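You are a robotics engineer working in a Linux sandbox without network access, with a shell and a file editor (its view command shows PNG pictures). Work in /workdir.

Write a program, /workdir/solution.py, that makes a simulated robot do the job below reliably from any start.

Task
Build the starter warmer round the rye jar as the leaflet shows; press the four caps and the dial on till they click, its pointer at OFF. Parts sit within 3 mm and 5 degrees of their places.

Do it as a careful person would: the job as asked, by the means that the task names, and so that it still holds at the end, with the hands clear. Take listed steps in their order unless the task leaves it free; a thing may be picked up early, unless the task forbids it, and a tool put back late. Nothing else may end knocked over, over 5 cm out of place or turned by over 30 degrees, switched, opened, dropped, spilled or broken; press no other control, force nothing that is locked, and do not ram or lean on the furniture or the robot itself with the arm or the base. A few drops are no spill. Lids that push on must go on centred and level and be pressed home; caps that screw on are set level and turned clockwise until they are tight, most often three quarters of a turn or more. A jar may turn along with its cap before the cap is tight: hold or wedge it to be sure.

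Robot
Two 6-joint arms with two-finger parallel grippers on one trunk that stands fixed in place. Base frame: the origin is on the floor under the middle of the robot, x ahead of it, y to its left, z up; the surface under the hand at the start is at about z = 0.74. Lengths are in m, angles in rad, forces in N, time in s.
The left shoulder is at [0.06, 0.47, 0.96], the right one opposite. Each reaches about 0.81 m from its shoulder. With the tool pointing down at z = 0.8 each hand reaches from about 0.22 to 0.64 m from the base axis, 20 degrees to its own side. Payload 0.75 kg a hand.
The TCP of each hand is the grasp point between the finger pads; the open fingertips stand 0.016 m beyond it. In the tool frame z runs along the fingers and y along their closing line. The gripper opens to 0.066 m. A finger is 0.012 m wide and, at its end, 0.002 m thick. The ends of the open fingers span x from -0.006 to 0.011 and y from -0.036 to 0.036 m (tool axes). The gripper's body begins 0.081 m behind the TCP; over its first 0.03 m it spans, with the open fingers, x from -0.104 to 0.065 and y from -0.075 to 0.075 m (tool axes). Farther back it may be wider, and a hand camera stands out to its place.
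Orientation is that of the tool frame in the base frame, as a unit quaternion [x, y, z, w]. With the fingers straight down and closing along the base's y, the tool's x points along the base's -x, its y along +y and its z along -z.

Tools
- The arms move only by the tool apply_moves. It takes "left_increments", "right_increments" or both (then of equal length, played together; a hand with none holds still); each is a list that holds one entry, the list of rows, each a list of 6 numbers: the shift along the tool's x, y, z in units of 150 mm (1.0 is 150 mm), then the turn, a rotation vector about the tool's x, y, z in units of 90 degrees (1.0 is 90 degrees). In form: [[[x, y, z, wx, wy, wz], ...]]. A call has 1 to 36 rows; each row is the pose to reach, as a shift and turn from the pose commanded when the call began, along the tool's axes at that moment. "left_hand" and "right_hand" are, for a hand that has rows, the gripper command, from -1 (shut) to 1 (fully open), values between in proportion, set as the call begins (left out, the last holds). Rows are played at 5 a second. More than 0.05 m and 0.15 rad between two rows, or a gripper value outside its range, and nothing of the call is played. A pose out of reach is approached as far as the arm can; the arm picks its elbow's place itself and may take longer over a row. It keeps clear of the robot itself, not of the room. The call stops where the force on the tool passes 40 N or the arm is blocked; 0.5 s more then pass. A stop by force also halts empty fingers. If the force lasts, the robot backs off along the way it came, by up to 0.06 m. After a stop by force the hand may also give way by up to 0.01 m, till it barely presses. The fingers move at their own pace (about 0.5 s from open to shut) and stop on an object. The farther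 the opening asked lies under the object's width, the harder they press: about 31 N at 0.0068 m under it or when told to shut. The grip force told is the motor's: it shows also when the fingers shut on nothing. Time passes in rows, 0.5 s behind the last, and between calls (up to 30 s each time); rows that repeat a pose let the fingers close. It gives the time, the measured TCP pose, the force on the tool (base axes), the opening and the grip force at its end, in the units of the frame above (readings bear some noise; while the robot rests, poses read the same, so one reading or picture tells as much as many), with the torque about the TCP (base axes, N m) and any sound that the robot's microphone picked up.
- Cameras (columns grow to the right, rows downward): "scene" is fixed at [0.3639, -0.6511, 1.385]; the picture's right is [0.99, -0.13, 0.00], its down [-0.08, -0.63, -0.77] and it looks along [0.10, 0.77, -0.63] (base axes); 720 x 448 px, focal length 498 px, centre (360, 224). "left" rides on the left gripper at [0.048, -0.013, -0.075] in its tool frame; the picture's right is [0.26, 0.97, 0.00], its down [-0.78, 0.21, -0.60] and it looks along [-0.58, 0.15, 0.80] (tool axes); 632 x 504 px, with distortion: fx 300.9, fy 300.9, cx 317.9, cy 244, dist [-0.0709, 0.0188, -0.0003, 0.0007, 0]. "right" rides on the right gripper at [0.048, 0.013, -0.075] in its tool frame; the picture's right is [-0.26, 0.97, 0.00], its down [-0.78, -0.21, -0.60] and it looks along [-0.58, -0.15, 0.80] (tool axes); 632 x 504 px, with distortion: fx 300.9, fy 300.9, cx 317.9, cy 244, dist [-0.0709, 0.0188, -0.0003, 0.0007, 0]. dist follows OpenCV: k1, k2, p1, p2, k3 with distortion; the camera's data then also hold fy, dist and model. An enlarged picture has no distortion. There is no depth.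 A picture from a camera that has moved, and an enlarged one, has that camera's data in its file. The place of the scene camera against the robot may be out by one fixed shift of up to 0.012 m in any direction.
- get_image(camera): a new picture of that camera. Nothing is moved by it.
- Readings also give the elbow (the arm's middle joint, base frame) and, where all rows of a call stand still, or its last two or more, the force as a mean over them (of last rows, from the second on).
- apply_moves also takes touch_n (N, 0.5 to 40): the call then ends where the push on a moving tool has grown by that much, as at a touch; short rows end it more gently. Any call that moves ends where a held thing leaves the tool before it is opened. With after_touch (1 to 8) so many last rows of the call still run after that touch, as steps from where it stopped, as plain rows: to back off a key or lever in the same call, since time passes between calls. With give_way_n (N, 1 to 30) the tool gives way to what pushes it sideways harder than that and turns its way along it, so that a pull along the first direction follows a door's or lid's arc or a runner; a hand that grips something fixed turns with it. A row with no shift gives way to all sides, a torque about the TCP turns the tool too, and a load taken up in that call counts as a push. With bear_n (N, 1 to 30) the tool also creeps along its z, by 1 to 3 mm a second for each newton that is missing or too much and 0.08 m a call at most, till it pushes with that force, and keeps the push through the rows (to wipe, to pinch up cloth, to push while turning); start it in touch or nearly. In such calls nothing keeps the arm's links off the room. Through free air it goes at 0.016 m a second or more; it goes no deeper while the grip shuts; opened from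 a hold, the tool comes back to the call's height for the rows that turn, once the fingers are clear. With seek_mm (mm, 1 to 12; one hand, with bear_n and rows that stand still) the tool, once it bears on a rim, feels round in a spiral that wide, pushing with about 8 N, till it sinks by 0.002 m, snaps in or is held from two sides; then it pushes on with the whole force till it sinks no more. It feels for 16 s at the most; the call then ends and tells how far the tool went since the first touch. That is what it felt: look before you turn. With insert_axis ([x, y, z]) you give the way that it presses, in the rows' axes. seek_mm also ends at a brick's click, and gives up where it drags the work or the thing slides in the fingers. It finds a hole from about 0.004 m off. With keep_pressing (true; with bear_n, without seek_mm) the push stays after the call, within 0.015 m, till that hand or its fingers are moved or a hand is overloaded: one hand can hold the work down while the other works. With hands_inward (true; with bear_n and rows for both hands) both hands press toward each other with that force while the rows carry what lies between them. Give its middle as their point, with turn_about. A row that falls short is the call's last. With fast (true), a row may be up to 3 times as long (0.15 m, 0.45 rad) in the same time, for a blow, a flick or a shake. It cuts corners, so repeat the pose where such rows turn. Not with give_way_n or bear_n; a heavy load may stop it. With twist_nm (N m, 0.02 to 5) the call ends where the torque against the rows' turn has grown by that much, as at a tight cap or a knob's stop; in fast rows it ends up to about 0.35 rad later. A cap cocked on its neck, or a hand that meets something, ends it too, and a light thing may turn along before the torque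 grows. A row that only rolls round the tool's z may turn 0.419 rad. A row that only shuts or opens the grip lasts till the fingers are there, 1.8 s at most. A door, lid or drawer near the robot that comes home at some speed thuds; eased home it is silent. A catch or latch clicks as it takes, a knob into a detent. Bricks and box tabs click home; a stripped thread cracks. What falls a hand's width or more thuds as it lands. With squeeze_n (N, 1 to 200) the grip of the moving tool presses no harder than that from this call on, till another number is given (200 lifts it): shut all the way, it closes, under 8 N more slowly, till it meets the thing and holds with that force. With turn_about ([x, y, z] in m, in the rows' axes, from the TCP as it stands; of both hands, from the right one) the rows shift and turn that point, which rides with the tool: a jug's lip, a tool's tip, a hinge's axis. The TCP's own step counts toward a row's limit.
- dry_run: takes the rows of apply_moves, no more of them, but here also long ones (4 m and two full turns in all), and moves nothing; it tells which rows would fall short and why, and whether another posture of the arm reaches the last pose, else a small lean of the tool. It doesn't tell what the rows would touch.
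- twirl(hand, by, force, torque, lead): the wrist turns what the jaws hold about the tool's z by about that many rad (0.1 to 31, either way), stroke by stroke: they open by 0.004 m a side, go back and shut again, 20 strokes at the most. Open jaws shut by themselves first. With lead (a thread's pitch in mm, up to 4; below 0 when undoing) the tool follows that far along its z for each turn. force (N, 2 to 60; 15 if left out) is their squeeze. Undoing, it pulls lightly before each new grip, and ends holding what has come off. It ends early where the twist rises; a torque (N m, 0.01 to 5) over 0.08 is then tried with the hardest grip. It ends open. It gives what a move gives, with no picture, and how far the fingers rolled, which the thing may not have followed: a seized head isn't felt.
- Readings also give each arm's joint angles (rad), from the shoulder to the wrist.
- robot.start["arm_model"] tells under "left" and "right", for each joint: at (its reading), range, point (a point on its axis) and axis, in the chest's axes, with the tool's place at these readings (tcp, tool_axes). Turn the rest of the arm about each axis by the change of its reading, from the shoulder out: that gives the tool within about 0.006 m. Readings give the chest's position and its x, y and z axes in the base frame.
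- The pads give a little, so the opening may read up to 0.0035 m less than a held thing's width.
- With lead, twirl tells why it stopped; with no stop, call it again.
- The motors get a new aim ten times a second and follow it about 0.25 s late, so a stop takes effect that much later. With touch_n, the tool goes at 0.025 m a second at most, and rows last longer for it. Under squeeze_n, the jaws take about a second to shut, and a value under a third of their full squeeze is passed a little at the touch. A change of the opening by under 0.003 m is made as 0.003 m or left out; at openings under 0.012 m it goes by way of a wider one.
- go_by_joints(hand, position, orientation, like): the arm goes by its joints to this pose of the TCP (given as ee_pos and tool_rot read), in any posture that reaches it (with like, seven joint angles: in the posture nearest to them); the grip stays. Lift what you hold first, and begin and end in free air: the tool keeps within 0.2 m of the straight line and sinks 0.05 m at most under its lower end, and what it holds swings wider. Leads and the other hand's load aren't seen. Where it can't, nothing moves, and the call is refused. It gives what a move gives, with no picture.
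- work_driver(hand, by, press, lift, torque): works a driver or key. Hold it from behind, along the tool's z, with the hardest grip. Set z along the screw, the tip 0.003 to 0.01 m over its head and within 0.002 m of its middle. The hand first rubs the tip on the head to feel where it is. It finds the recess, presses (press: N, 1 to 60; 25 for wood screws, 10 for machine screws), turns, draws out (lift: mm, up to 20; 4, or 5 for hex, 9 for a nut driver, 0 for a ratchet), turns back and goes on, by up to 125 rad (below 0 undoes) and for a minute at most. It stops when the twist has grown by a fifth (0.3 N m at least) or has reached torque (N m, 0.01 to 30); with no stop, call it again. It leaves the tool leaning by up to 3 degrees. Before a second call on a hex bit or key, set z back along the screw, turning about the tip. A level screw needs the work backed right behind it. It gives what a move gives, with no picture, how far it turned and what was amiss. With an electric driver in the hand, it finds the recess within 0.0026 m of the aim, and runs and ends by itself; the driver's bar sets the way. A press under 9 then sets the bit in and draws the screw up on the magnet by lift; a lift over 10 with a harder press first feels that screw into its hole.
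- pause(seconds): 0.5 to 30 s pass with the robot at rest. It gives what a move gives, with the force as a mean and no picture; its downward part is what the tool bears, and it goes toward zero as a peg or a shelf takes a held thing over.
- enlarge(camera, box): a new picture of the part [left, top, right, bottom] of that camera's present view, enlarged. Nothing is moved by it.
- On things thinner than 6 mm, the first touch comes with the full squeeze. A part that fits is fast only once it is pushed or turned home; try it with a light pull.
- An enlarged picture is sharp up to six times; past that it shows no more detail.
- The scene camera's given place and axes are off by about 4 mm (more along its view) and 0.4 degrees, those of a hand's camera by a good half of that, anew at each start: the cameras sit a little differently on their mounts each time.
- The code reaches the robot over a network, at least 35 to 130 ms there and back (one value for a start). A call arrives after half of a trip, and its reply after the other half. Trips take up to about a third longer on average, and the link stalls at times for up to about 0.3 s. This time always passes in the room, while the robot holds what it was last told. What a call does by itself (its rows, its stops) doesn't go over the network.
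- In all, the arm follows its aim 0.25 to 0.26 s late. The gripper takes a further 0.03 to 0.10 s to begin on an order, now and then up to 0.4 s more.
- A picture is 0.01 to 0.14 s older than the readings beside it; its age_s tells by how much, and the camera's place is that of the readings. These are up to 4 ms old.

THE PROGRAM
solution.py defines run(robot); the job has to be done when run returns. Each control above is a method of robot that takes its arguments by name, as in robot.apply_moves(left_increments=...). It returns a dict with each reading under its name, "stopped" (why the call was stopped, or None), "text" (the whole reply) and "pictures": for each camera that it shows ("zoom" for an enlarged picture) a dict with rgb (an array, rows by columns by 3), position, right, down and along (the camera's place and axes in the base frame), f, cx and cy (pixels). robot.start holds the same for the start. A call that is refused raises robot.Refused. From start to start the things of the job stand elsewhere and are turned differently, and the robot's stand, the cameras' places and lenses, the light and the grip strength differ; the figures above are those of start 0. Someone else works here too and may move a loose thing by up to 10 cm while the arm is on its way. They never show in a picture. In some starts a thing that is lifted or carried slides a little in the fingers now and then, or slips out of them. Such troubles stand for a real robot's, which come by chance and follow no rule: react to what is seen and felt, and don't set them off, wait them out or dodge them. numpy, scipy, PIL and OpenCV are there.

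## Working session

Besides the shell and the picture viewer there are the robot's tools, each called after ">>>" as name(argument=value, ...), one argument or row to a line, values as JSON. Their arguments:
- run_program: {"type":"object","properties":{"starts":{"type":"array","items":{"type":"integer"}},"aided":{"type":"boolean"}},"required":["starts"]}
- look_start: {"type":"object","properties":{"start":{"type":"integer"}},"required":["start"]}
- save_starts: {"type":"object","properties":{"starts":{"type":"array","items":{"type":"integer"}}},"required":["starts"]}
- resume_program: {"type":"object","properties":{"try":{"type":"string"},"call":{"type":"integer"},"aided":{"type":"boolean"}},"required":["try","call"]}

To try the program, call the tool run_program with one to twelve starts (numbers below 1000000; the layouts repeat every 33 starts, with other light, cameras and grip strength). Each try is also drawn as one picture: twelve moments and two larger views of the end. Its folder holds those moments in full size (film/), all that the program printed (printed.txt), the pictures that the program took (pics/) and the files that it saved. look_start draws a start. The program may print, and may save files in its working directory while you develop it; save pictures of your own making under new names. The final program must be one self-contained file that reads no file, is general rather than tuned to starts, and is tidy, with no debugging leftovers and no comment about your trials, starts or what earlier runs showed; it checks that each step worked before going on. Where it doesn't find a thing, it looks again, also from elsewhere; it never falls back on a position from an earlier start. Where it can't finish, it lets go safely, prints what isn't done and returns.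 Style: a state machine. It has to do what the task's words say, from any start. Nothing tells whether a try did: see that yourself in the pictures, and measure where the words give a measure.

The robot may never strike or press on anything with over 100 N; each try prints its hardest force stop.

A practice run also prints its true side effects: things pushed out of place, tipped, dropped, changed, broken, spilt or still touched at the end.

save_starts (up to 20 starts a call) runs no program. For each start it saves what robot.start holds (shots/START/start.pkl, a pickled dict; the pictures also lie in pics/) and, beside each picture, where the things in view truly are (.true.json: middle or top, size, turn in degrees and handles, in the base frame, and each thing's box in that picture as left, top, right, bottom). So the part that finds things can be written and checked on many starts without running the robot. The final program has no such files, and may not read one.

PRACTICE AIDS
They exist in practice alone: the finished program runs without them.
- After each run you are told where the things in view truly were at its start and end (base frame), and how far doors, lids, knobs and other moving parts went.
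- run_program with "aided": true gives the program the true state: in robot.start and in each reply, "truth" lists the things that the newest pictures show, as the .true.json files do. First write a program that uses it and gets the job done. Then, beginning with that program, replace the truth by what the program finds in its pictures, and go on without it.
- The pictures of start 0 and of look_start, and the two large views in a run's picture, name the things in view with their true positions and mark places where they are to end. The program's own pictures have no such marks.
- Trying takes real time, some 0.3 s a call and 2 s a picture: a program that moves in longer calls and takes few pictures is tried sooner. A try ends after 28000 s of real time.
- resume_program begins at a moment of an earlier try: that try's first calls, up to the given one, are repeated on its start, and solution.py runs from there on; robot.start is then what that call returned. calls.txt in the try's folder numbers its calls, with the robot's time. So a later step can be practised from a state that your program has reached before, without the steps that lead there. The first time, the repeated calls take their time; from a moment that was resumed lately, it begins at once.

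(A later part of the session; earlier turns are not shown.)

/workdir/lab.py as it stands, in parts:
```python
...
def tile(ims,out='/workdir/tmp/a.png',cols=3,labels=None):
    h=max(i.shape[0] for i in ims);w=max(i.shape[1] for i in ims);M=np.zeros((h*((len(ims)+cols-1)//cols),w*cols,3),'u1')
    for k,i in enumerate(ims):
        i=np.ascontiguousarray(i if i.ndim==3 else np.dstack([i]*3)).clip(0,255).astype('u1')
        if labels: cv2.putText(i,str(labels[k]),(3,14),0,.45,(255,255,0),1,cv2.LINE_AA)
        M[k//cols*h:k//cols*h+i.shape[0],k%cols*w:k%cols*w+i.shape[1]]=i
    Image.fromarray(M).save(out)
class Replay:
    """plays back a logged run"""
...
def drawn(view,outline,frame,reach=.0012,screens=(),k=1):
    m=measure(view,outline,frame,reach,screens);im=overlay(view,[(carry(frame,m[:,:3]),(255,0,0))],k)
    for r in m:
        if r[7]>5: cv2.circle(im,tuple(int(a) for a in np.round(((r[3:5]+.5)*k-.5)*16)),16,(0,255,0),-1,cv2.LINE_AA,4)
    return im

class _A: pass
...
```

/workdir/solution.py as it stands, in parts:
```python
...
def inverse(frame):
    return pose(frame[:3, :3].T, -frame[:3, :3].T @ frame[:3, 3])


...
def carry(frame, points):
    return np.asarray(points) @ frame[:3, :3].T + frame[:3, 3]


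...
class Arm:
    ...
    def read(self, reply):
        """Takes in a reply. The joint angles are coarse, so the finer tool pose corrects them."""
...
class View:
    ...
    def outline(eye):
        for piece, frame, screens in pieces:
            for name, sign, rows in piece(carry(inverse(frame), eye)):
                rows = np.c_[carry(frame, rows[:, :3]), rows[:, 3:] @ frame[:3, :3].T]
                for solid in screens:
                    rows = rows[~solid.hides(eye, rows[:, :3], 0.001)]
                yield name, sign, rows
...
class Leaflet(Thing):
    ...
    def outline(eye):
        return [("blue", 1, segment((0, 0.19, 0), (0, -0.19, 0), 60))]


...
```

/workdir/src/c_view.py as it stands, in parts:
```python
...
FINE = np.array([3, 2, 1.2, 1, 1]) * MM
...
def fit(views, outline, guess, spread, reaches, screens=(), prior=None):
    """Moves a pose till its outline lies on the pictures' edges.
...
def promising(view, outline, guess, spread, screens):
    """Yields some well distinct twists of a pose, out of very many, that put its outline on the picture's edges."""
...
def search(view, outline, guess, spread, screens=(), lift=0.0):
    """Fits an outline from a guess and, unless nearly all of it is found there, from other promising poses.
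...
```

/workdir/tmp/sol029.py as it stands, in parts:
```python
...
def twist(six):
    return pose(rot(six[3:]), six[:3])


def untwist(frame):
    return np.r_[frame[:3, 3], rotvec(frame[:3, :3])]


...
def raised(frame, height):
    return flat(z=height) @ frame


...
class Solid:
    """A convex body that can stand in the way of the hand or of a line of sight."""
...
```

```bash
cd /workdir && for r in 029_start10 030_start16 031_start19; do n=$(grep -n "Setback: the pane does not sit" runs/$r/trace.txt | head -1 | cut -d: -f1); echo == $r; sed -n "$((n-10)),$((n+16))p" runs/$r/trace.txt | grep -v "sight pane rack" | sed -E 's/^(   glide .{60}).*(.{150})$/\1 ... \2/' | cut -c1-240; done
```

```text
== 029_start10
   sight pane [ 0.1  0.  -2.7  9.1  1.1  4. ] 0.89 39
   grip [-0.3  0.2  0.4  2.9 -0.5  6.1] 1.8
   hold [ 0.   0.2 -0.8  2.3 -1.6  2.7] 0.95 70
   base [ 0.4  0.2 -0.8 -1.1  0.9 -0.3] 0.64 116 2
   hold [ -0.3   0.   -0.1   1.3 -19.7   2.4] 0.82 60
   base [ 0.3 -0.2 -0.9 -1.2  0.9  0.7] 0.61 107 2
   glide -1.1,-0.8,104/2 -1.3,-0.0,101/1 -0.9,0.3,101/-0 -0.8,0.3,101 ... .2,26/3 -0.5,-0.3,23/2 -0.4,-0.6,20/2 -0.3,-0.8,15/2 -0.8,-0.6,11/2 -0.6,-0.9,8/1 -0.3,-0.9,7/2 -0.5,-0.7,4/1 -0.6,-0.9,2/2 -0.3,-1.2,1/6 0.1,-1.2,1/9
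   down -1.2 [ 1.5 -1.   9.3]
   base [-0.1 -0.2 -0.8  0.5  0.5  3.9] 0.78 60 2
   check [-0.3 -1.1  3.3  1.1  0.  -6.9] 0.67 33
Setback: the pane does not sit right.
@664 836s recover
@664 836s choose
reseat pane left tilt 5 cost 1.2 [0.396 0.071] -> [0.397 0.071] 0
   sight pane [ 1.  -0.5 -0.7 -2.9  0.2  4.2] 0.92 44
   glide -0.1,2.1,12/1 0.7,1.0,9/2 -0.2,0.4,8/0 0.2,-0.2,8/2 -0.0,-0.2,5/1 0.4,-0.7,5/1 0.0,-0.4,3/3 -0.1,-0.4,1/2 0.3,-0.5,-0/2
   sight pane [-0.1 -0.2 -2.  -2.9  0.3  3.5] 0.93 27
   grip [-0.6  0.1 -1.  -4.2 -9.5  3.5] 1.8
   hold [ -0.6   0.1   3.7   1.5 -12.9   2.6] 0.96 73
   base [-0.1  0.4 -0.7  0.2  1.3 -2.3] 0.55 103 2
   hold [-0.   0.2  1.   1.9  0.8  1.6] 0.92 70
   base [-0.1 -0.1 -0.6 -0.1  1.2 -0.3] 0.54 99 2
   glide -0.2,-0.4,105/2 0.1,-0.7,104/2 0.6,0.3,102/2 -0.1,1.0,98/2 0 ... .3,-0.9,33/3 0.5,-1.0,29/2 0.4,-0.9,25/2 -0.5,-0.1,21/2 -0.4,-0.2,17/1 -0.3,-0.2,13/2 -0.4,0.2,9/2 -0.6,0.0,6/3 -0.6,0.2,4/2 -1.1,0.7,1/0 -0.4,0.0,0/3
   down -1.9 [-0.7  0.1  2.6]
   base [-0.1 -0.3 -0.6  0.6  0.6  1.8] 0.75 62 2
   check [-0.  -0.5 -0.6  1.9  0.  -5.6] 0.97 39
@721 891s choose
== 030_start16
   sight pane [-0.   0.  -2.6  9.1  0.6 -1.1] 0.93 41
   grip [ 0.7 -0.8  0.2  2.7  0.   9. ] 1.8
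   hold [ 0.5  0.1  3.9  1.8 -5.7  4.8] 0.88 65
   base [-0.6  0.5 -0.9 -2.2  2.3  1.5] 0.77 263 2
   hold [0.  0.2 1.1 2.3 0.6 1.1] 0.84 62
   base [-0.  -0.2 -0.8 -2.6  2.4  0.4] 0.75 252 2
   glide 1.2,-0.0,103/1 1.2,-0.0,103/1 -0.4,-1.1,102/3 -0.9,-0.8,101/ ... 0.3,39/1 0.5,0.5,35/3 0.3,0.6,31/2 0.6,-0.2,26/2 -0.0,0.7,22/1 0.5,0.3,18/1 0.6,-0.2,14/2 0.3,0.5,11/1 0.6,0.2,7/2 0.5,0.4,5/1 0.3,0.7,3/2 0.4,0.9,0/3
   down -1.9 [ 0.2 -0.8  3.3]
   base [ 0.2 -0.1 -0.3  0.4  2.4 -1.3] 0.85 159 2
   check [-6.5 -0.5  1.   1.6  0.  -0.5] 0.62 29
Setback: the pane does not sit right.
@599 761s recover
@599 761s choose
reseat pane left tilt -0 cost 1.1 [0.332 0.015] -> [0.325 0.016] 0
   sight pane [ 0.5 -0.  -0.3 -0.5  0.2 -0.8] 0.65 57
   glide -0.9,0.2,11/2 -0.5,0.6,9/3 -0.4,0.9,6/2 -0.4,0.8,5/1 -0.4,1.0,4/1 0.2,0.1,2/2 0.8,-0.6,1/2 0.7,-0.5,-1/2
   sight pane [ 0.3  0.1 -0.9 -1.1 -0.5 -5.7] 0.69 53
   grip [-1.1 -0.2 -0.1  8.5 -6.3 -5.6] 1.8
   hold [ 2.4  0.2  2.4  2.7 35.5  1.8] 0.69 54
   base [-0.1  0.3 -0.8 -1.5  1.3  2.6] 0.71 244 2
   hold [-0.2  0.2  1.3 -0.1  9.4  1.3] 0.59 46
   base [-0.1 -0.1 -0.9 -3.2  1.7 -1.1] 0.71 256 2
   glide -1.8,-1.4,114/6 -1.1,-1.5,113/7 2.2,0.8,111/2 2.1,1.1,109/1  ... 0.5,24/2 -0.1,0.7,19/2 -0.0,0.9,15/2 -0.0,0.9,12/2 -0.1,1.1,8/2 -0.2,1.2,5/1 0.4,0.8,4/2 0.2,1.0,2/3 -0.0,1.2,1/6 0.1,0.9,1/6 0.3,0.7,1/7 1.0,-0.0,0/8
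   down -1.6 [ 0.7 -0.3  7.5]
   base [ 0.3 -0.1 -0.4  0.7  1.3  1. ] 0.92 154 2
   check [-0.  -0.2  0.2  1.5  0.  -6.7] 1.0 28
@661 818s choose
== 031_start19
   sight pane [ 0.2 -0.  -2.5  9.2  0.4 -0.8] 0.83 38
   grip [-1.6  1.1 -0.7 -2.2 -1.8 -4.2] 1.9
   hold [-0.4 -0.  -1.6  0.6  2.2  0.2] 0.81 60
   base [ 0.1  0.1 -0.8  0.1 -1.5  0.9] 0.61 149 2
   hold [ 0.1 -0.   1.  -2.9 45.  -1.7] 0.82 61
   base [ 0.4 -0.1 -0.7  0.4 -0.7  0.2] 0.56 129 2
   glide 4.7,0.1,102/1 3.1,0.2,103/-1 1.8,-0.4,103/-2 -0.5,1.1,102/-0 ...  1.3,0.6,32/3 1.5,0.2,28/3 1.3,0.7,24/2 1.5,0.5,21/2 1.8,0.4,17/3 1.7,0.3,11/3 1.9,0.7,8/3 1.9,1.0,6/2 2.0,1.2,4/3 2.0,0.9,3/3 2.0,0.8,1/6 2.3,0.3,1/8
   down -0.7 [ 2.3 -1.4  7.9]
   base [-0.4 -0.1 -0.1 -0.8 -1.4 -2. ] 0.57 78 2
   check [-1.1 -0.8  4.9  1.4 -0.   7.8] 0.73 32
Setback: the pane does not sit right.
@484 667s recover
@484 667s choose
reseat pane right tilt -10 cost 1.3 [ 0.348 -0.001] -> [ 0.347 -0.001] -0
   sight pane [ 0.7 -1.  -0.9  1.5  0.2 -9.5] 0.92 45
   glide -1.3,-2.0,9/0 0.2,-0.9,8/2 0.2,-0.9,8/2 -0.1,-0.2,8/2 -0.8,1.2,7/2 -1.2,0.5,5/2 -0.9,-0.2,3/1 -1.0,-0.4,2/1 -0.8,-0.7,-0/1
   sight pane [-0.1  0.  -2.   3.5  0.3 -3.6] 0.85 35
   grip [-0.6  0.7 -0.8  2.1  2.4 -4. ] 1.9
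   hold [ -3.    0.2   3.5   1.4 -11.6   2.4] 0.86 63
   base [-0.3 -0.2  0.1 -0.3  0.3 -1.7] 0.76 169 2
   hold [-0.1 -0.1  1.6 -1.6  1.  -4.8] 0.84 61
   base [ 0.4  0.2  0.6 -0.  -0.7 -0. ] 0.74 168 2
   glide -0.2,-0.0,102/1 0.2,0.7,102/1 -0.1,0.2,101/-1 -0.2,0.1,101/1 ... 1 -0.4,0.3,30/2 -0.4,0.2,27/2 -0.2,0.7,22/2 -0.6,0.3,19/3 -1.0,0.2,15/2 -0.8,0.5,11/1 -0.8,0.5,7/2 -0.7,0.7,5/1 -0.3,0.7,3/3 -0.3,0.4,1/2 -0.5,0.4,0/2
   down -1.9 [0.  2.3 2.1]
   base [-0.1 -0.4 -0.1 -1.4  0.5 -0.1] 0.57 140 2
   check [-0.   0.3 -1.6  1.4  0.  -0.1] 0.97 30
@545 735s choose
```

```bash
cd /workdir && cat > exp/rp.py <<'E'
"""replay a run from a checkpoint with its own code and record every search: python3 exp/rp.py RUN [CK [UNTIL]]"""
import sys,pickle,builtins,os,time
exec(open('/workdir/lab.py').read())
def searches(run,ck=0,until=10**9):
    G={'__name__':'sol'};exec(compile(open(f'/workdir/runs/{run}/solution.py').read(),'sol','exec'),G)
    r=Replay(run);out=[]
    class R:
        Refused=r.Refused;start=r.start
        def note(s,*a):pass
        def state(s,*a):
            if r.i>=until: raise EOFError
        def __getattr__(s,n):
            if n.startswith('_'): raise AttributeError(n)
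            return getattr(r,n)
    robot=R();G['print']=lambda *a,**k:None
    if ck:
        class U(pickle.Unpickler):
            def persistent_load(_,p): return robot if p[0]=='robot' else G['_Lost'] if p[1]=='Lost' else G[p[1]]
        (job,name),r.i,_=U(open(f'/workdir/runs/{run}/ck_{ck}.pkl','rb')).load()
    else: job,name=G['Job'](robot),'calibrate'
    real=G['search']
    def spy(view,outline,guess,spread,screens=(),lift=0.0):
        f=sys._getframe(1);L=f.f_locals;best=real(view,outline,guess,spread,screens,lift)
        who=L.get('part') or L.get('thing') or L.get('without')
        if f.f_code.co_name=='sight' and 'stand' not in L and isinstance(L['rack'],G['Rack']): who=L['rack']
        eye=carry(inverse(guess),view.eye)
        out.append(dict(run=run,i=r.i,file=r.files[r.i],site=f.f_code.co_name,who=who.name,view=dict(frame=view.frame,tool=view.tool,focal=view.focal,centre=view.centre,distortion=view.distortion,size=view.size,eye=view.eye,wood=view.arm.wood,fingers=[s.corners for s in view.fingers]),
            rows=list(outline(eye)),guess=guess,spread=spread,screens=[s.corners for s in screens],lift=lift,best=(best.frame,best.support,best.count),hold=L['arm'].hold if 'arm' in L else None,kinds=len(L.get('kinds',()))))
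        return best
    G['search']=spy
    try: job.run(getattr(job,name))
    except EOFError as e: pass
    return out,r.i,len(r.log)
if __name__=='__main__':
    for run in sys.argv[1:]:
        t=time.time();cks=sorted(int(f.split('_')[-1][:-4]) for f in _g.glob(f'/workdir/runs/{run}/ck_*.pkl'))
        out,i,n=searches(run,cks[0]);pickle.dump(out,open(f'/workdir/tmp/S_{run}.pkl','wb'));print(run,len(out),i,n,'%.0fs'%(time.time()-t),flush=True)
E
timeout 500 python3 exp/rp.py 030_start16 & timeout 500 python3 exp/rp.py 032_start46; wait
```

```text
032_start46 108 647 1142 49s
030_start16 214 1049 1050 81s
```

```bash
cd /workdir && python3 - <<'E'
s=open('exp/rp.py').read()
s=s.replace("""        out,i,n=searches(run,cks[0]);pickle""","""        out=[];ck=cks[0]
        while ck:
            more,i,n=searches(run,ck);out+=more;ck=next((c for c in cks if c>=i and c>ck),None)
        pickle""")
open('exp/rp.py','w').write(s)
E
R=$(ls -d runs/03[012]_* | sed 's/runs\///' | grep -v 030_start16); (echo $R | tr ' ' '\n' | OMP_NUM_THREADS=1 OPENBLAS_NUM_THREADS=1 xargs -P 2 -n 1 python3 exp/rp.py > tmp/rp.log 2>&1 &) ; sleep 5; ls runs/032_start40/; grep -n -B12 -A14 "held thing left" runs/032_start40/trace.txt | cut -c1-200 | head -50
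```

```text
calls.txt
ck_103.pkl
ck_1036.pkl
ck_1106.pkl
ck_1127.pkl
ck_1133.pkl
ck_1183.pkl
ck_1235.pkl
ck_125.pkl
ck_1286.pkl
ck_1435.pkl
ck_1461.pkl
ck_1596.pkl
ck_1642.pkl
ck_1691.pkl
ck_1749.pkl
ck_175.pkl
ck_1790.pkl
ck_197.pkl
ck_242.pkl
ck_258.pkl
ck_263.pkl
ck_282.pkl
ck_287.pkl
ck_321.pkl
ck_344.pkl
ck_361.pkl
ck_436.pkl
ck_475.pkl
ck_527.pkl
ck_565.pkl
ck_567.pkl
ck_61.pkl
ck_629.pkl
ck_679.pkl
ck_722.pkl
ck_771.pkl
ck_825.pkl
ck_892.pkl
ck_967.pkl
film
film.png
log.pkl
pics
printed.txt
solution.py
trace.txt
286-   hold [-0.   0.  -0.3 -0.  -5.2 -0.4] 0.83 62
287-   base [-0.3 -0.  -1.3  1.6 -1.3  1. ] 0.54 127 2
288-   glide 0.2,0.3,102/1 0.4,-0.0,101/1 0.3,0.0,100/2 0.2,0.0,100/2 0.6,-0.6,100/2 -0.8,0.9,97/2 -1.0,0.9,96/1 1.3,-1.0,94/2 1.3,-0.9,93/2 0.7,-0.4,89/1 0.9,-0.5,86/1 1.0,-0.8,83/2 0.9,-0.8,79/2 0.9
289-   down -1.3 [ 2.1 -1.2  8.2]
290-   base [ 0.1  0.2 -0.3  1.3 -0.6 -0.8] 0.73 49 2
291-   check [-0.1 -0.5  2.8  1.4  0.   5.6] 0.97 38
292-@1106 1249s choose
293-pick top frame right tilt -20 cost 3.1 [ 0.447 -0.113] -> [0.404 0.088] -92
294-   sight top frame [ 0.6 -0.6 -0.7  0.9 -2.6 -2.3] 0.91 112
295-   glide 3.1,-0.4,12/2 -1.1,-1.4,9/2 -0.2,0.9,8/1 -0.2,0.9,8/1 -0.0,0.5,8/1 -0.3,0.3,7/2 -0.3,0.2,6/2 -0.5,0.1,5/1 -0.8,-0.4,4/2 0.3,-0.1,3/2 0.4,-0.0,1/2 0.6,-0.6,-1/1
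296-   sight top frame [-0.2 -0.4 -1.   2.1 -3.3 -0.2] 0.93 97
297-   grip [-0.9 -0.2  0.3  6.1 15.2 -7.4] 21.1
298:   [1127 1275.3s] heard: thud | stopped in row 11 (right hand): the held thing left the tool; the commanded pose is now the measured one
299:Setback: the right arm was stopped: stopped in row 11 (right hand): the held thing left the tool; the commanded pose is now the measured one.
300-@1127 1275s recover
301-@1133 1281s choose
302-pick top frame right tilt -20 cost 3.1 [ 0.452 -0.082] -> [0.404 0.088] -77
303-   sight top frame [ 0.2 -0.4 -0.8  0.2 -2.1  1.5] 0.91 113
304-   glide 0.7,-2.2,10/1 1.4,-0.1,9/1 0.2,-0.6,8/2 -0.1,-0.2,8/2 0.1,0.0,8/1 0.0,0.1,8/1 0.4,0.3,7/1 0.1,0.2,7/2 -0.2,0.3,5/1 0.0,0.6,5/1 -0.2,0.2,3/2 -0.1,0.2,2/1 0.7,0.8,0/1
305-   sight top frame [-0.   0.4 -0.7  1.8 -3.1 -0. ] 0.93 98
306-   grip [ -0.5   0.6  -0.2  10.7  10.2 -11.9] 21.1
307-   hold [  0.7  -0.1   0.9 -16.9  -8.8   5.5] 0.93 66
308-   base [-1.  -0.2 -0.6  1.8 -0.1  2.7] 0.61 85 2
309-   glide -0.4,-0.4,11/1 -0.1,-0.2,10/2 0.0,0.0,9/1 0.5,0.5,8/1 0.5,-0.0,5/1 0.5,-0.2,2/2 0.3,-0.3,-0/0
310-   hold [-0.1 -0.1  0.3 -4.   0.4 -2.4] 0.9 63
311-   base [ 0.1  0.1 -0.4  0.1  0.3  0.2] 0.75 67 2
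312-   glide 0.5,0.2,24/2 0.5,0.5,24/1 -0.3,-0.5,18/0 -0.8,0.1,18/1 -0.8,0.1,17/0 -0.7,0.1,16/-1 -0.5,0.5,15/0 0.0,0.7,13/1 0.1,0.7,12/1 0.3,0.6,8/2 0.2,0.3,5/1 0.2,0.0,4/1 0.3,0.1,2/1 1.0,0.8,2/3 1.2
313-   down -0.7 [1.  3.2 8.4]
```

```bash
sleep 560; cat /workdir/tmp/rp.log
```

```text
030_start12 210 1040 1041 80s
030_start13 201 984 985 117s
030_start14 155 749 749 110s
030_start15 203 967 968 163s
030_start17 209 1043 1044 176s
031_start14 200 953 954 138s
031_start18 198 953 954 170s
031_start19 192 901 901 205s
```

```bash
cd /workdir && cat >> lab.py <<'E'

def load_search(d):
    """rebuild the view and arguments of a recorded search (exp/rp.py)"""
    v=object.__new__(View);v.__dict__.update({k:x for k,x in d['view'].items() if k not in('wood','fingers')})
    v.fingers=[Solid(c) for c in d['view']['fingers']];v.features={};v.arm=_A();v.arm.wood=d['view']['wood']
    v.rgb=np.array(Image.open(d['file']).convert('RGB'));rows=d['rows']
    return v,(lambda eye:rows),d['guess'],d['spread'],[Solid(c) for c in d['screens']]
def all_searches(pat=''):
    return [d for f in sorted(_g.glob(f'/workdir/tmp/S_{pat}*.pkl')) for d in pickle.load(open(f,'rb'))]
E
cat > tmp/v2.py <<'E'
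exec(open('/workdir/lab.py').read())
S=[d for d in all_searches('032_start46') if d['site']=='sight_load' and d['who']=='pane'][:1]
S+=[d for d in all_searches('030_start16') if d['site']=='misfit' and d['who']=='pane'][:1]
S+=[d for d in all_searches('031_start19') if d['site']=='misfit' and d['who']=='pane'][:1]
ims=[];lab=[]
for d in S:
    v,o,g,sp,sc=load_search(d)
    f=fit([v],o,g,sp,FINE,sc)
    for F,s,c in ((f.frame,f.support,f.count),d['best']):
        ims.append(drawn(v,o,F,screens=sc,k=1.25));lab.append('%s %d %.2f %d %s'%(d['run'],d['i'],s,c,(untwist(inverse(g)@F)*1e3).round(1)))
tile(ims,cols=2,labels=lab)
E
python3 tmp/v2.py
```

```text
(no output)
```

View /workdir/tmp/a.png

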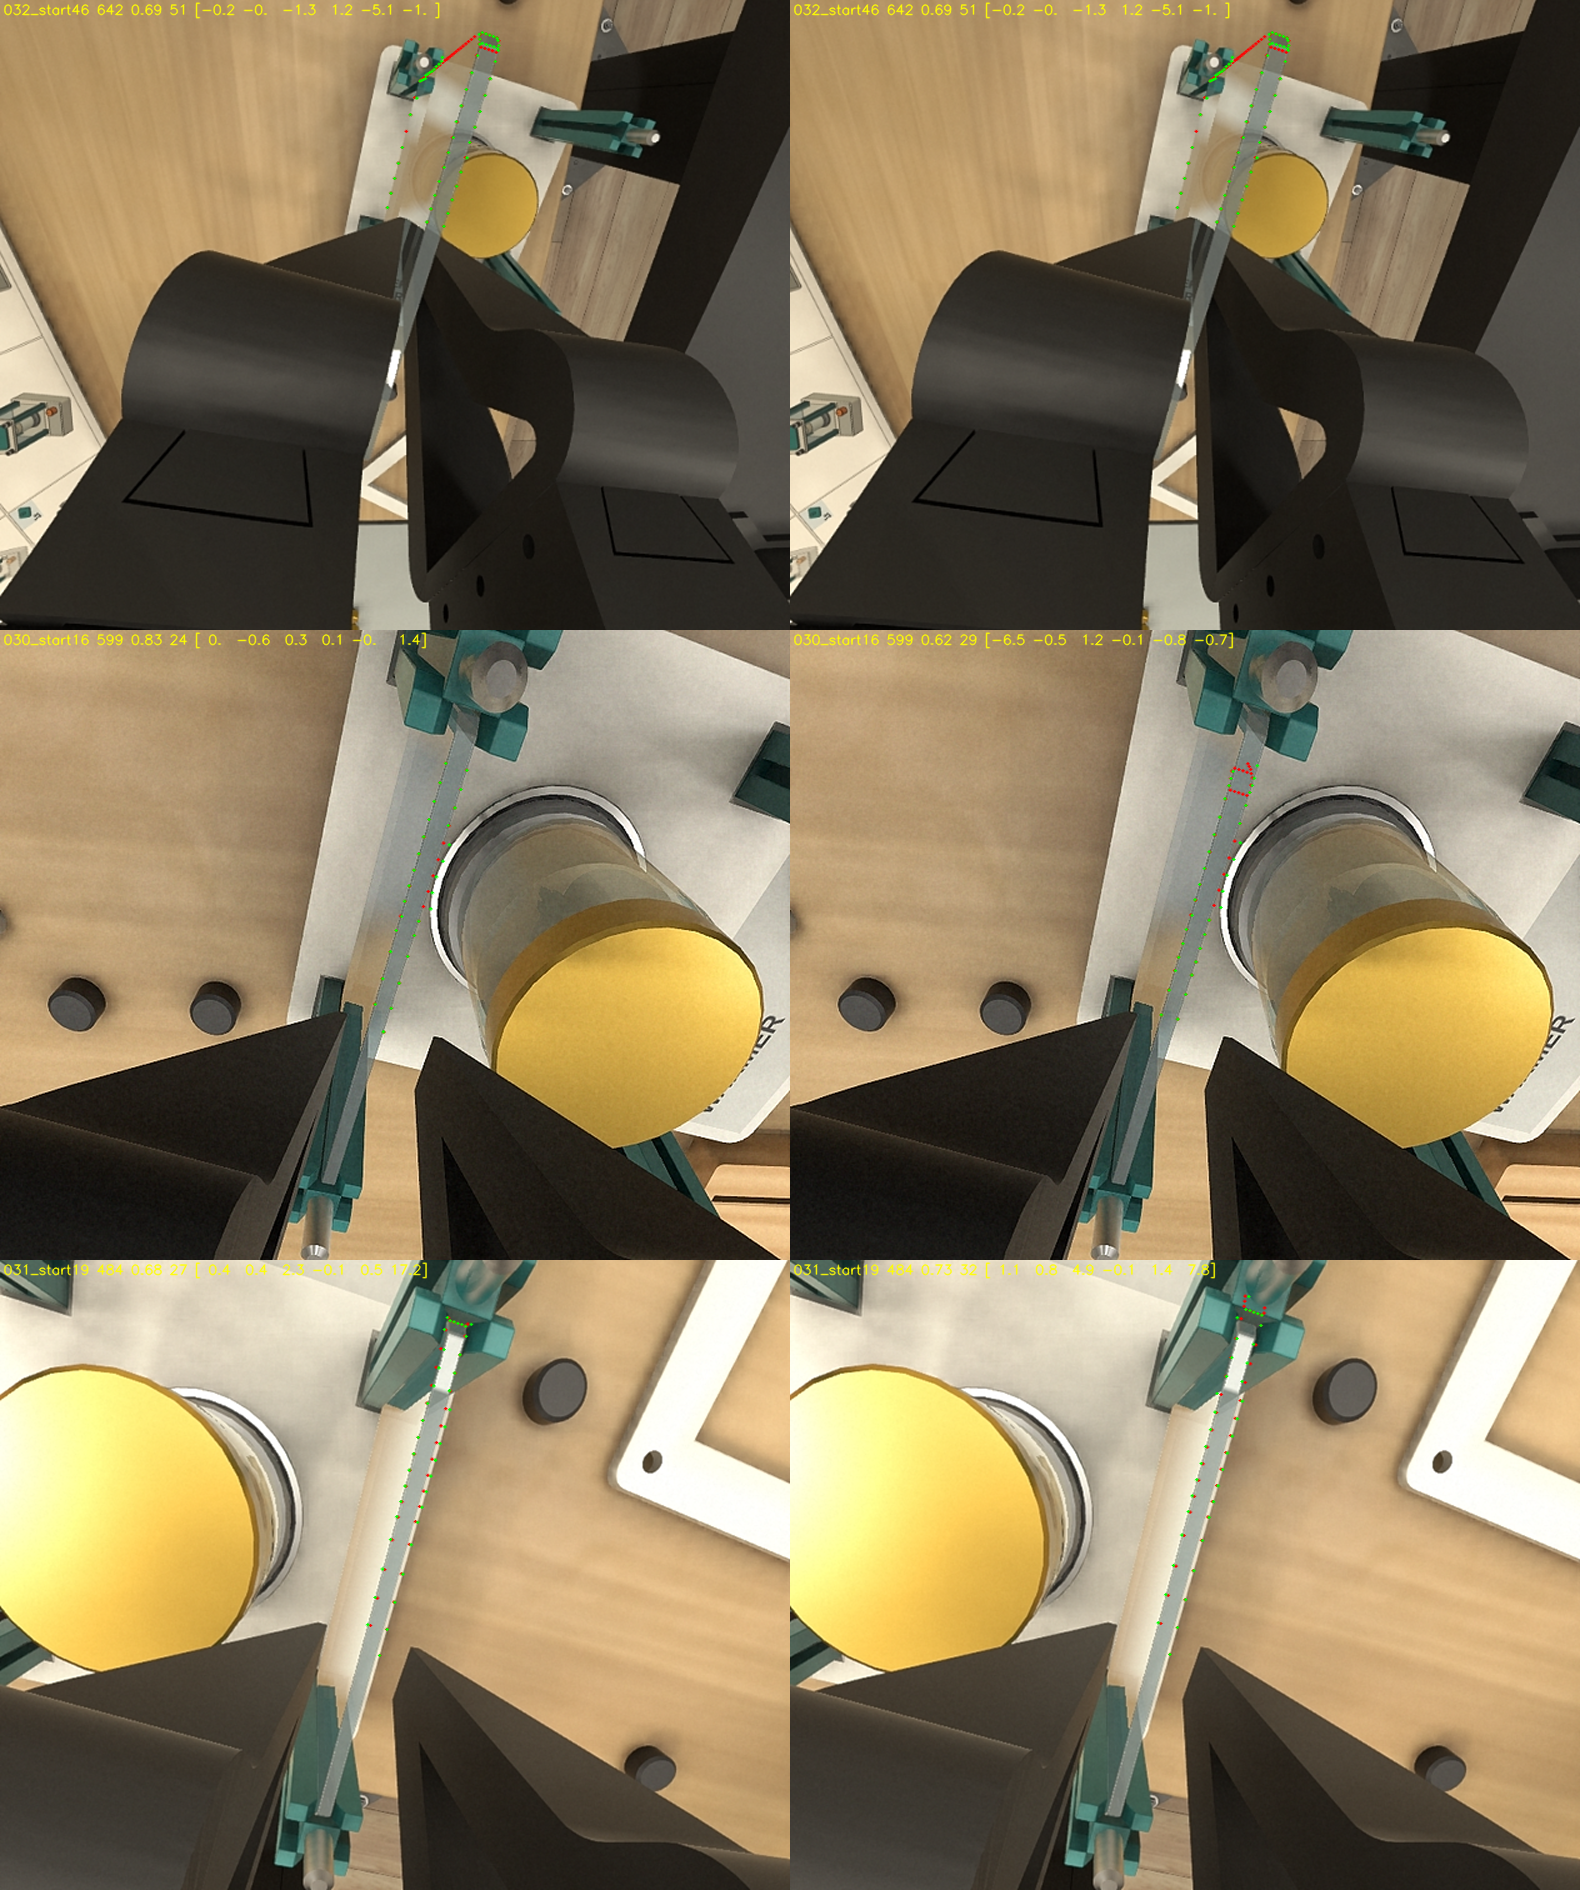

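```bash
sleep 570; cat /workdir/tmp/rp.log | wc -l
```

```text
15
```

```bash
sleep 575; cat /workdir/tmp/rp.log | wc -l
```

```text
22
```

```bash
cd /workdir && cat > exp/cands.py <<'E'
"""all candidate fits of every recorded search -> tmp/C_run.pkl"""
exec(open('/workdir/lab.py').read())
import os
for run in sys.argv[1:]:
    out=[]
    for n,d in enumerate(all_searches(run+'.')  or pickle.load(open(f'/workdir/tmp/S_{run}.pkl','rb'))):
        v,o,g,sp,sc=load_search(d)
        C=[fit([v],o,g,sp,FINE,sc)]
        if C[0].support<=.9:
            for centre in [g]+[raised(g,d['lift'])]*bool(d['lift']):
                for st in promising(v,o,centre,sp,sc): C.append(fit([v],o,centre@twist(st),sp,FINE[1:],sc,prior=g))
        out.append(dict(run=run,n=n,i=d['i'],site=d['site'],who=d['who'],kinds=d['kinds'],spread=np.array(sp),C=[(untwist(inverse(g)@c.frame),c.count,c.sought) for c in C]))
    pickle.dump(out,open(f'/workdir/tmp/C_{run}.pkl','wb'))
E
while pgrep -f exp/rp.py >/dev/null; do sleep 5; done; wc -l tmp/rp.log
(ls tmp/S_*.pkl | sed 's/tmp\/S_//;s/.pkl//' | OMP_NUM_THREADS=1 OPENBLAS_NUM_THREADS=1 xargs -P 2 -n 1 python3 exp/cands.py > tmp/c.log 2>&1 &) ; sleep 100; ls tmp/C_* | wc -l; cat tmp/c.log | tail -3
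```

```text
27 tmp/rp.log
4
```

```bash
cd /workdir && python3 - <<'E'
import glob,re
for f in sorted(glob.glob('runs/0[23]*/trace.txt')):
    n=0;seq=[]
    for l in open(f):
        m=re.match(r'(pick|reseat|drag) (.*?) (left|right) tilt',l)
        if m: n+=1;seq.append(m[1][0]+':'+m[2].split()[-1])
        if l.startswith('Setback') and re.search('not where it was|left the tool|not between|in the way of',l) and seq: print(f.split('/')[1].replace('start',''),n,' '.join(seq[-4:]),'|',l[9:45].strip())
E
```

```text
022_0 1 d:base | the base is not where it was.
022_2 3 d:pane p:cap d:base | the base is in the way of the finger
024_0 1 p:dial | the dial is not where it was.
024_1 4 d:rack d:base p:dial p:plate | the left arm was stopped: stopped in
024_2 12 p:post p:post p:pane p:pane | the pane is not where it was.
024_2 14 p:pane p:pane p:pane p:pane | the pane is not where it was.
024_2 16 p:pane p:pane p:pane p:pane | the pane is not where it was.
024_4 2 d:rack p:plate | the left arm was stopped: stopped in
024_4 21 p:frame p:cap p:cap p:cap | the cap is in the way of the fingers
024_5 14 p:jar p:post p:post p:post | the post is not where it was.
024_5 17 p:post p:post p:post p:pane | the left arm was stopped: stopped in
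024_5 18 p:post p:post p:pane r:pane | the pane is not where it was.
024_9 16 p:post p:post p:post p:pane | the pane is not where it was.
024_9 17 p:post p:post p:pane p:pane | the pane is not where it was.
024_9 18 p:post p:pane p:pane p:pane | the pane is not where it was.
024_9 19 p:pane p:pane p:pane p:pane | the pane is not where it was.
026_1 2 d:rack d:base | the base is not where it was.
026_3 17 p:pane p:pane p:pane p:pane | the pane is not where it was.
026_3 19 p:pane p:pane p:pane p:pane | the pane is not where it was.
026_3 20 p:pane p:pane p:pane p:pane | the pane is not where it was.
026_5 4 d:rack d:rack p:plate p:cap | the cap is not where it was.
026_5 17 p:post p:post p:post p:pane | the pane is not where it was.
026_5 18 p:post p:post p:pane p:pane | the pane is not where it was.
026_6 15 p:post p:post p:post p:pane | the pane is not where it was.
026_6 16 p:post p:post p:pane p:pane | the pane is not where it was.
026_6 17 p:post p:pane p:pane p:pane | the pane is not where it was.
026_6 18 p:pane p:pane p:pane p:pane | the pane is not where it was.
026_7 8 d:rack p:frame p:cap d:base | the base is in the way of the finger
026_7 9 p:frame p:cap d:base d:base | the base is in the way of the finger
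026_7 10 p:cap d:base d:base d:base | the base is in the way of the finger
026_7 11 d:base d:base d:base d:base | the base is in the way of the finger
026_9 9 p:cap d:base p:cap d:base | the base is in the way of the finger
029_5 9 p:dial p:plate p:jar p:post | the post is not where it was.
029_5 10 p:plate p:jar p:post p:post | the post is not where it was.
029_5 11 p:jar p:post p:post p:post | the post is not where it was.
029_5 12 p:post p:post p:post p:post | the post is not where it was.
029_5 16 p:post p:post p:post p:post | the post is not where it was.
029_7 6 p:dial d:rack p:cap d:base | the base is not where it was.
029_8 1 p:lid | the lid is not where it was.
030_14 4 p:dial p:cap d:base d:base | the base is not where it was.
030_15 8 d:base d:base p:dial p:plate | the heat plate is not where it was.
030_16 5 p:plate p:cap d:base d:base | the base is not between the fingers.
031_19 5 d:base p:dial p:plate p:jar | the right arm was stopped: stopped i
031_19 20 p:cap p:cap p:cap r:cap | the cap is not where it was.
031_34 2 d:rack d:base | the base is not where it was.
031_5 9 d:base d:base d:base d:base | the base is not between the fingers.
031_5 23 p:pane p:pane p:frame p:cap | the cap is not where it was.
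031_6 3 p:frame p:plate p:cap | the cap is not where it was.
031_8 3 p:lid p:plate p:cap | the cap is not where it was.
031_8 20 p:pane p:pane p:pane p:frame | the right arm was stopped: stopped i
032_19 3 p:cap d:base p:dial | the dial is not where it was.
032_39 20 p:pane p:pane p:pane p:frame | the base is not where it was.
032_40 6 p:dial d:rack p:cap d:base | the base is not where it was.
032_40 7 d:rack p:cap d:base d:base | the base is not where it was.
032_40 23 p:pane p:pane p:pane p:frame | the right arm was stopped: stopped i
032_41 3 p:lid p:plate p:cap | the right arm was stopped: stopped i
032_43 6 p:cap p:cap p:cap d:base | the base is not where it was.
032_44 2 p:frame p:plate | the heat plate is not where it was.
032_44 19 p:pane p:pane p:frame r:frame | the top frame is not where it was.
032_45 21 p:pane p:frame p:cap p:cap | the cap is not where it was.
032_46 15 p:post p:pane p:pane p:pane | the pane is not between the fingers.
032_46 16 p:pane p:pane p:pane p:pane | the pane is not between the fingers.
032_46 17 p:pane p:pane p:pane p:pane | the pane is not between the fingers.
032_46 18 p:pane p:pane p:pane p:pane | the pane is not between the fingers.
032_46 19 p:pane p:pane p:pane p:pane | the pane is not between the fingers.
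032_48 1 p:frame | the top frame is not where it was.
```

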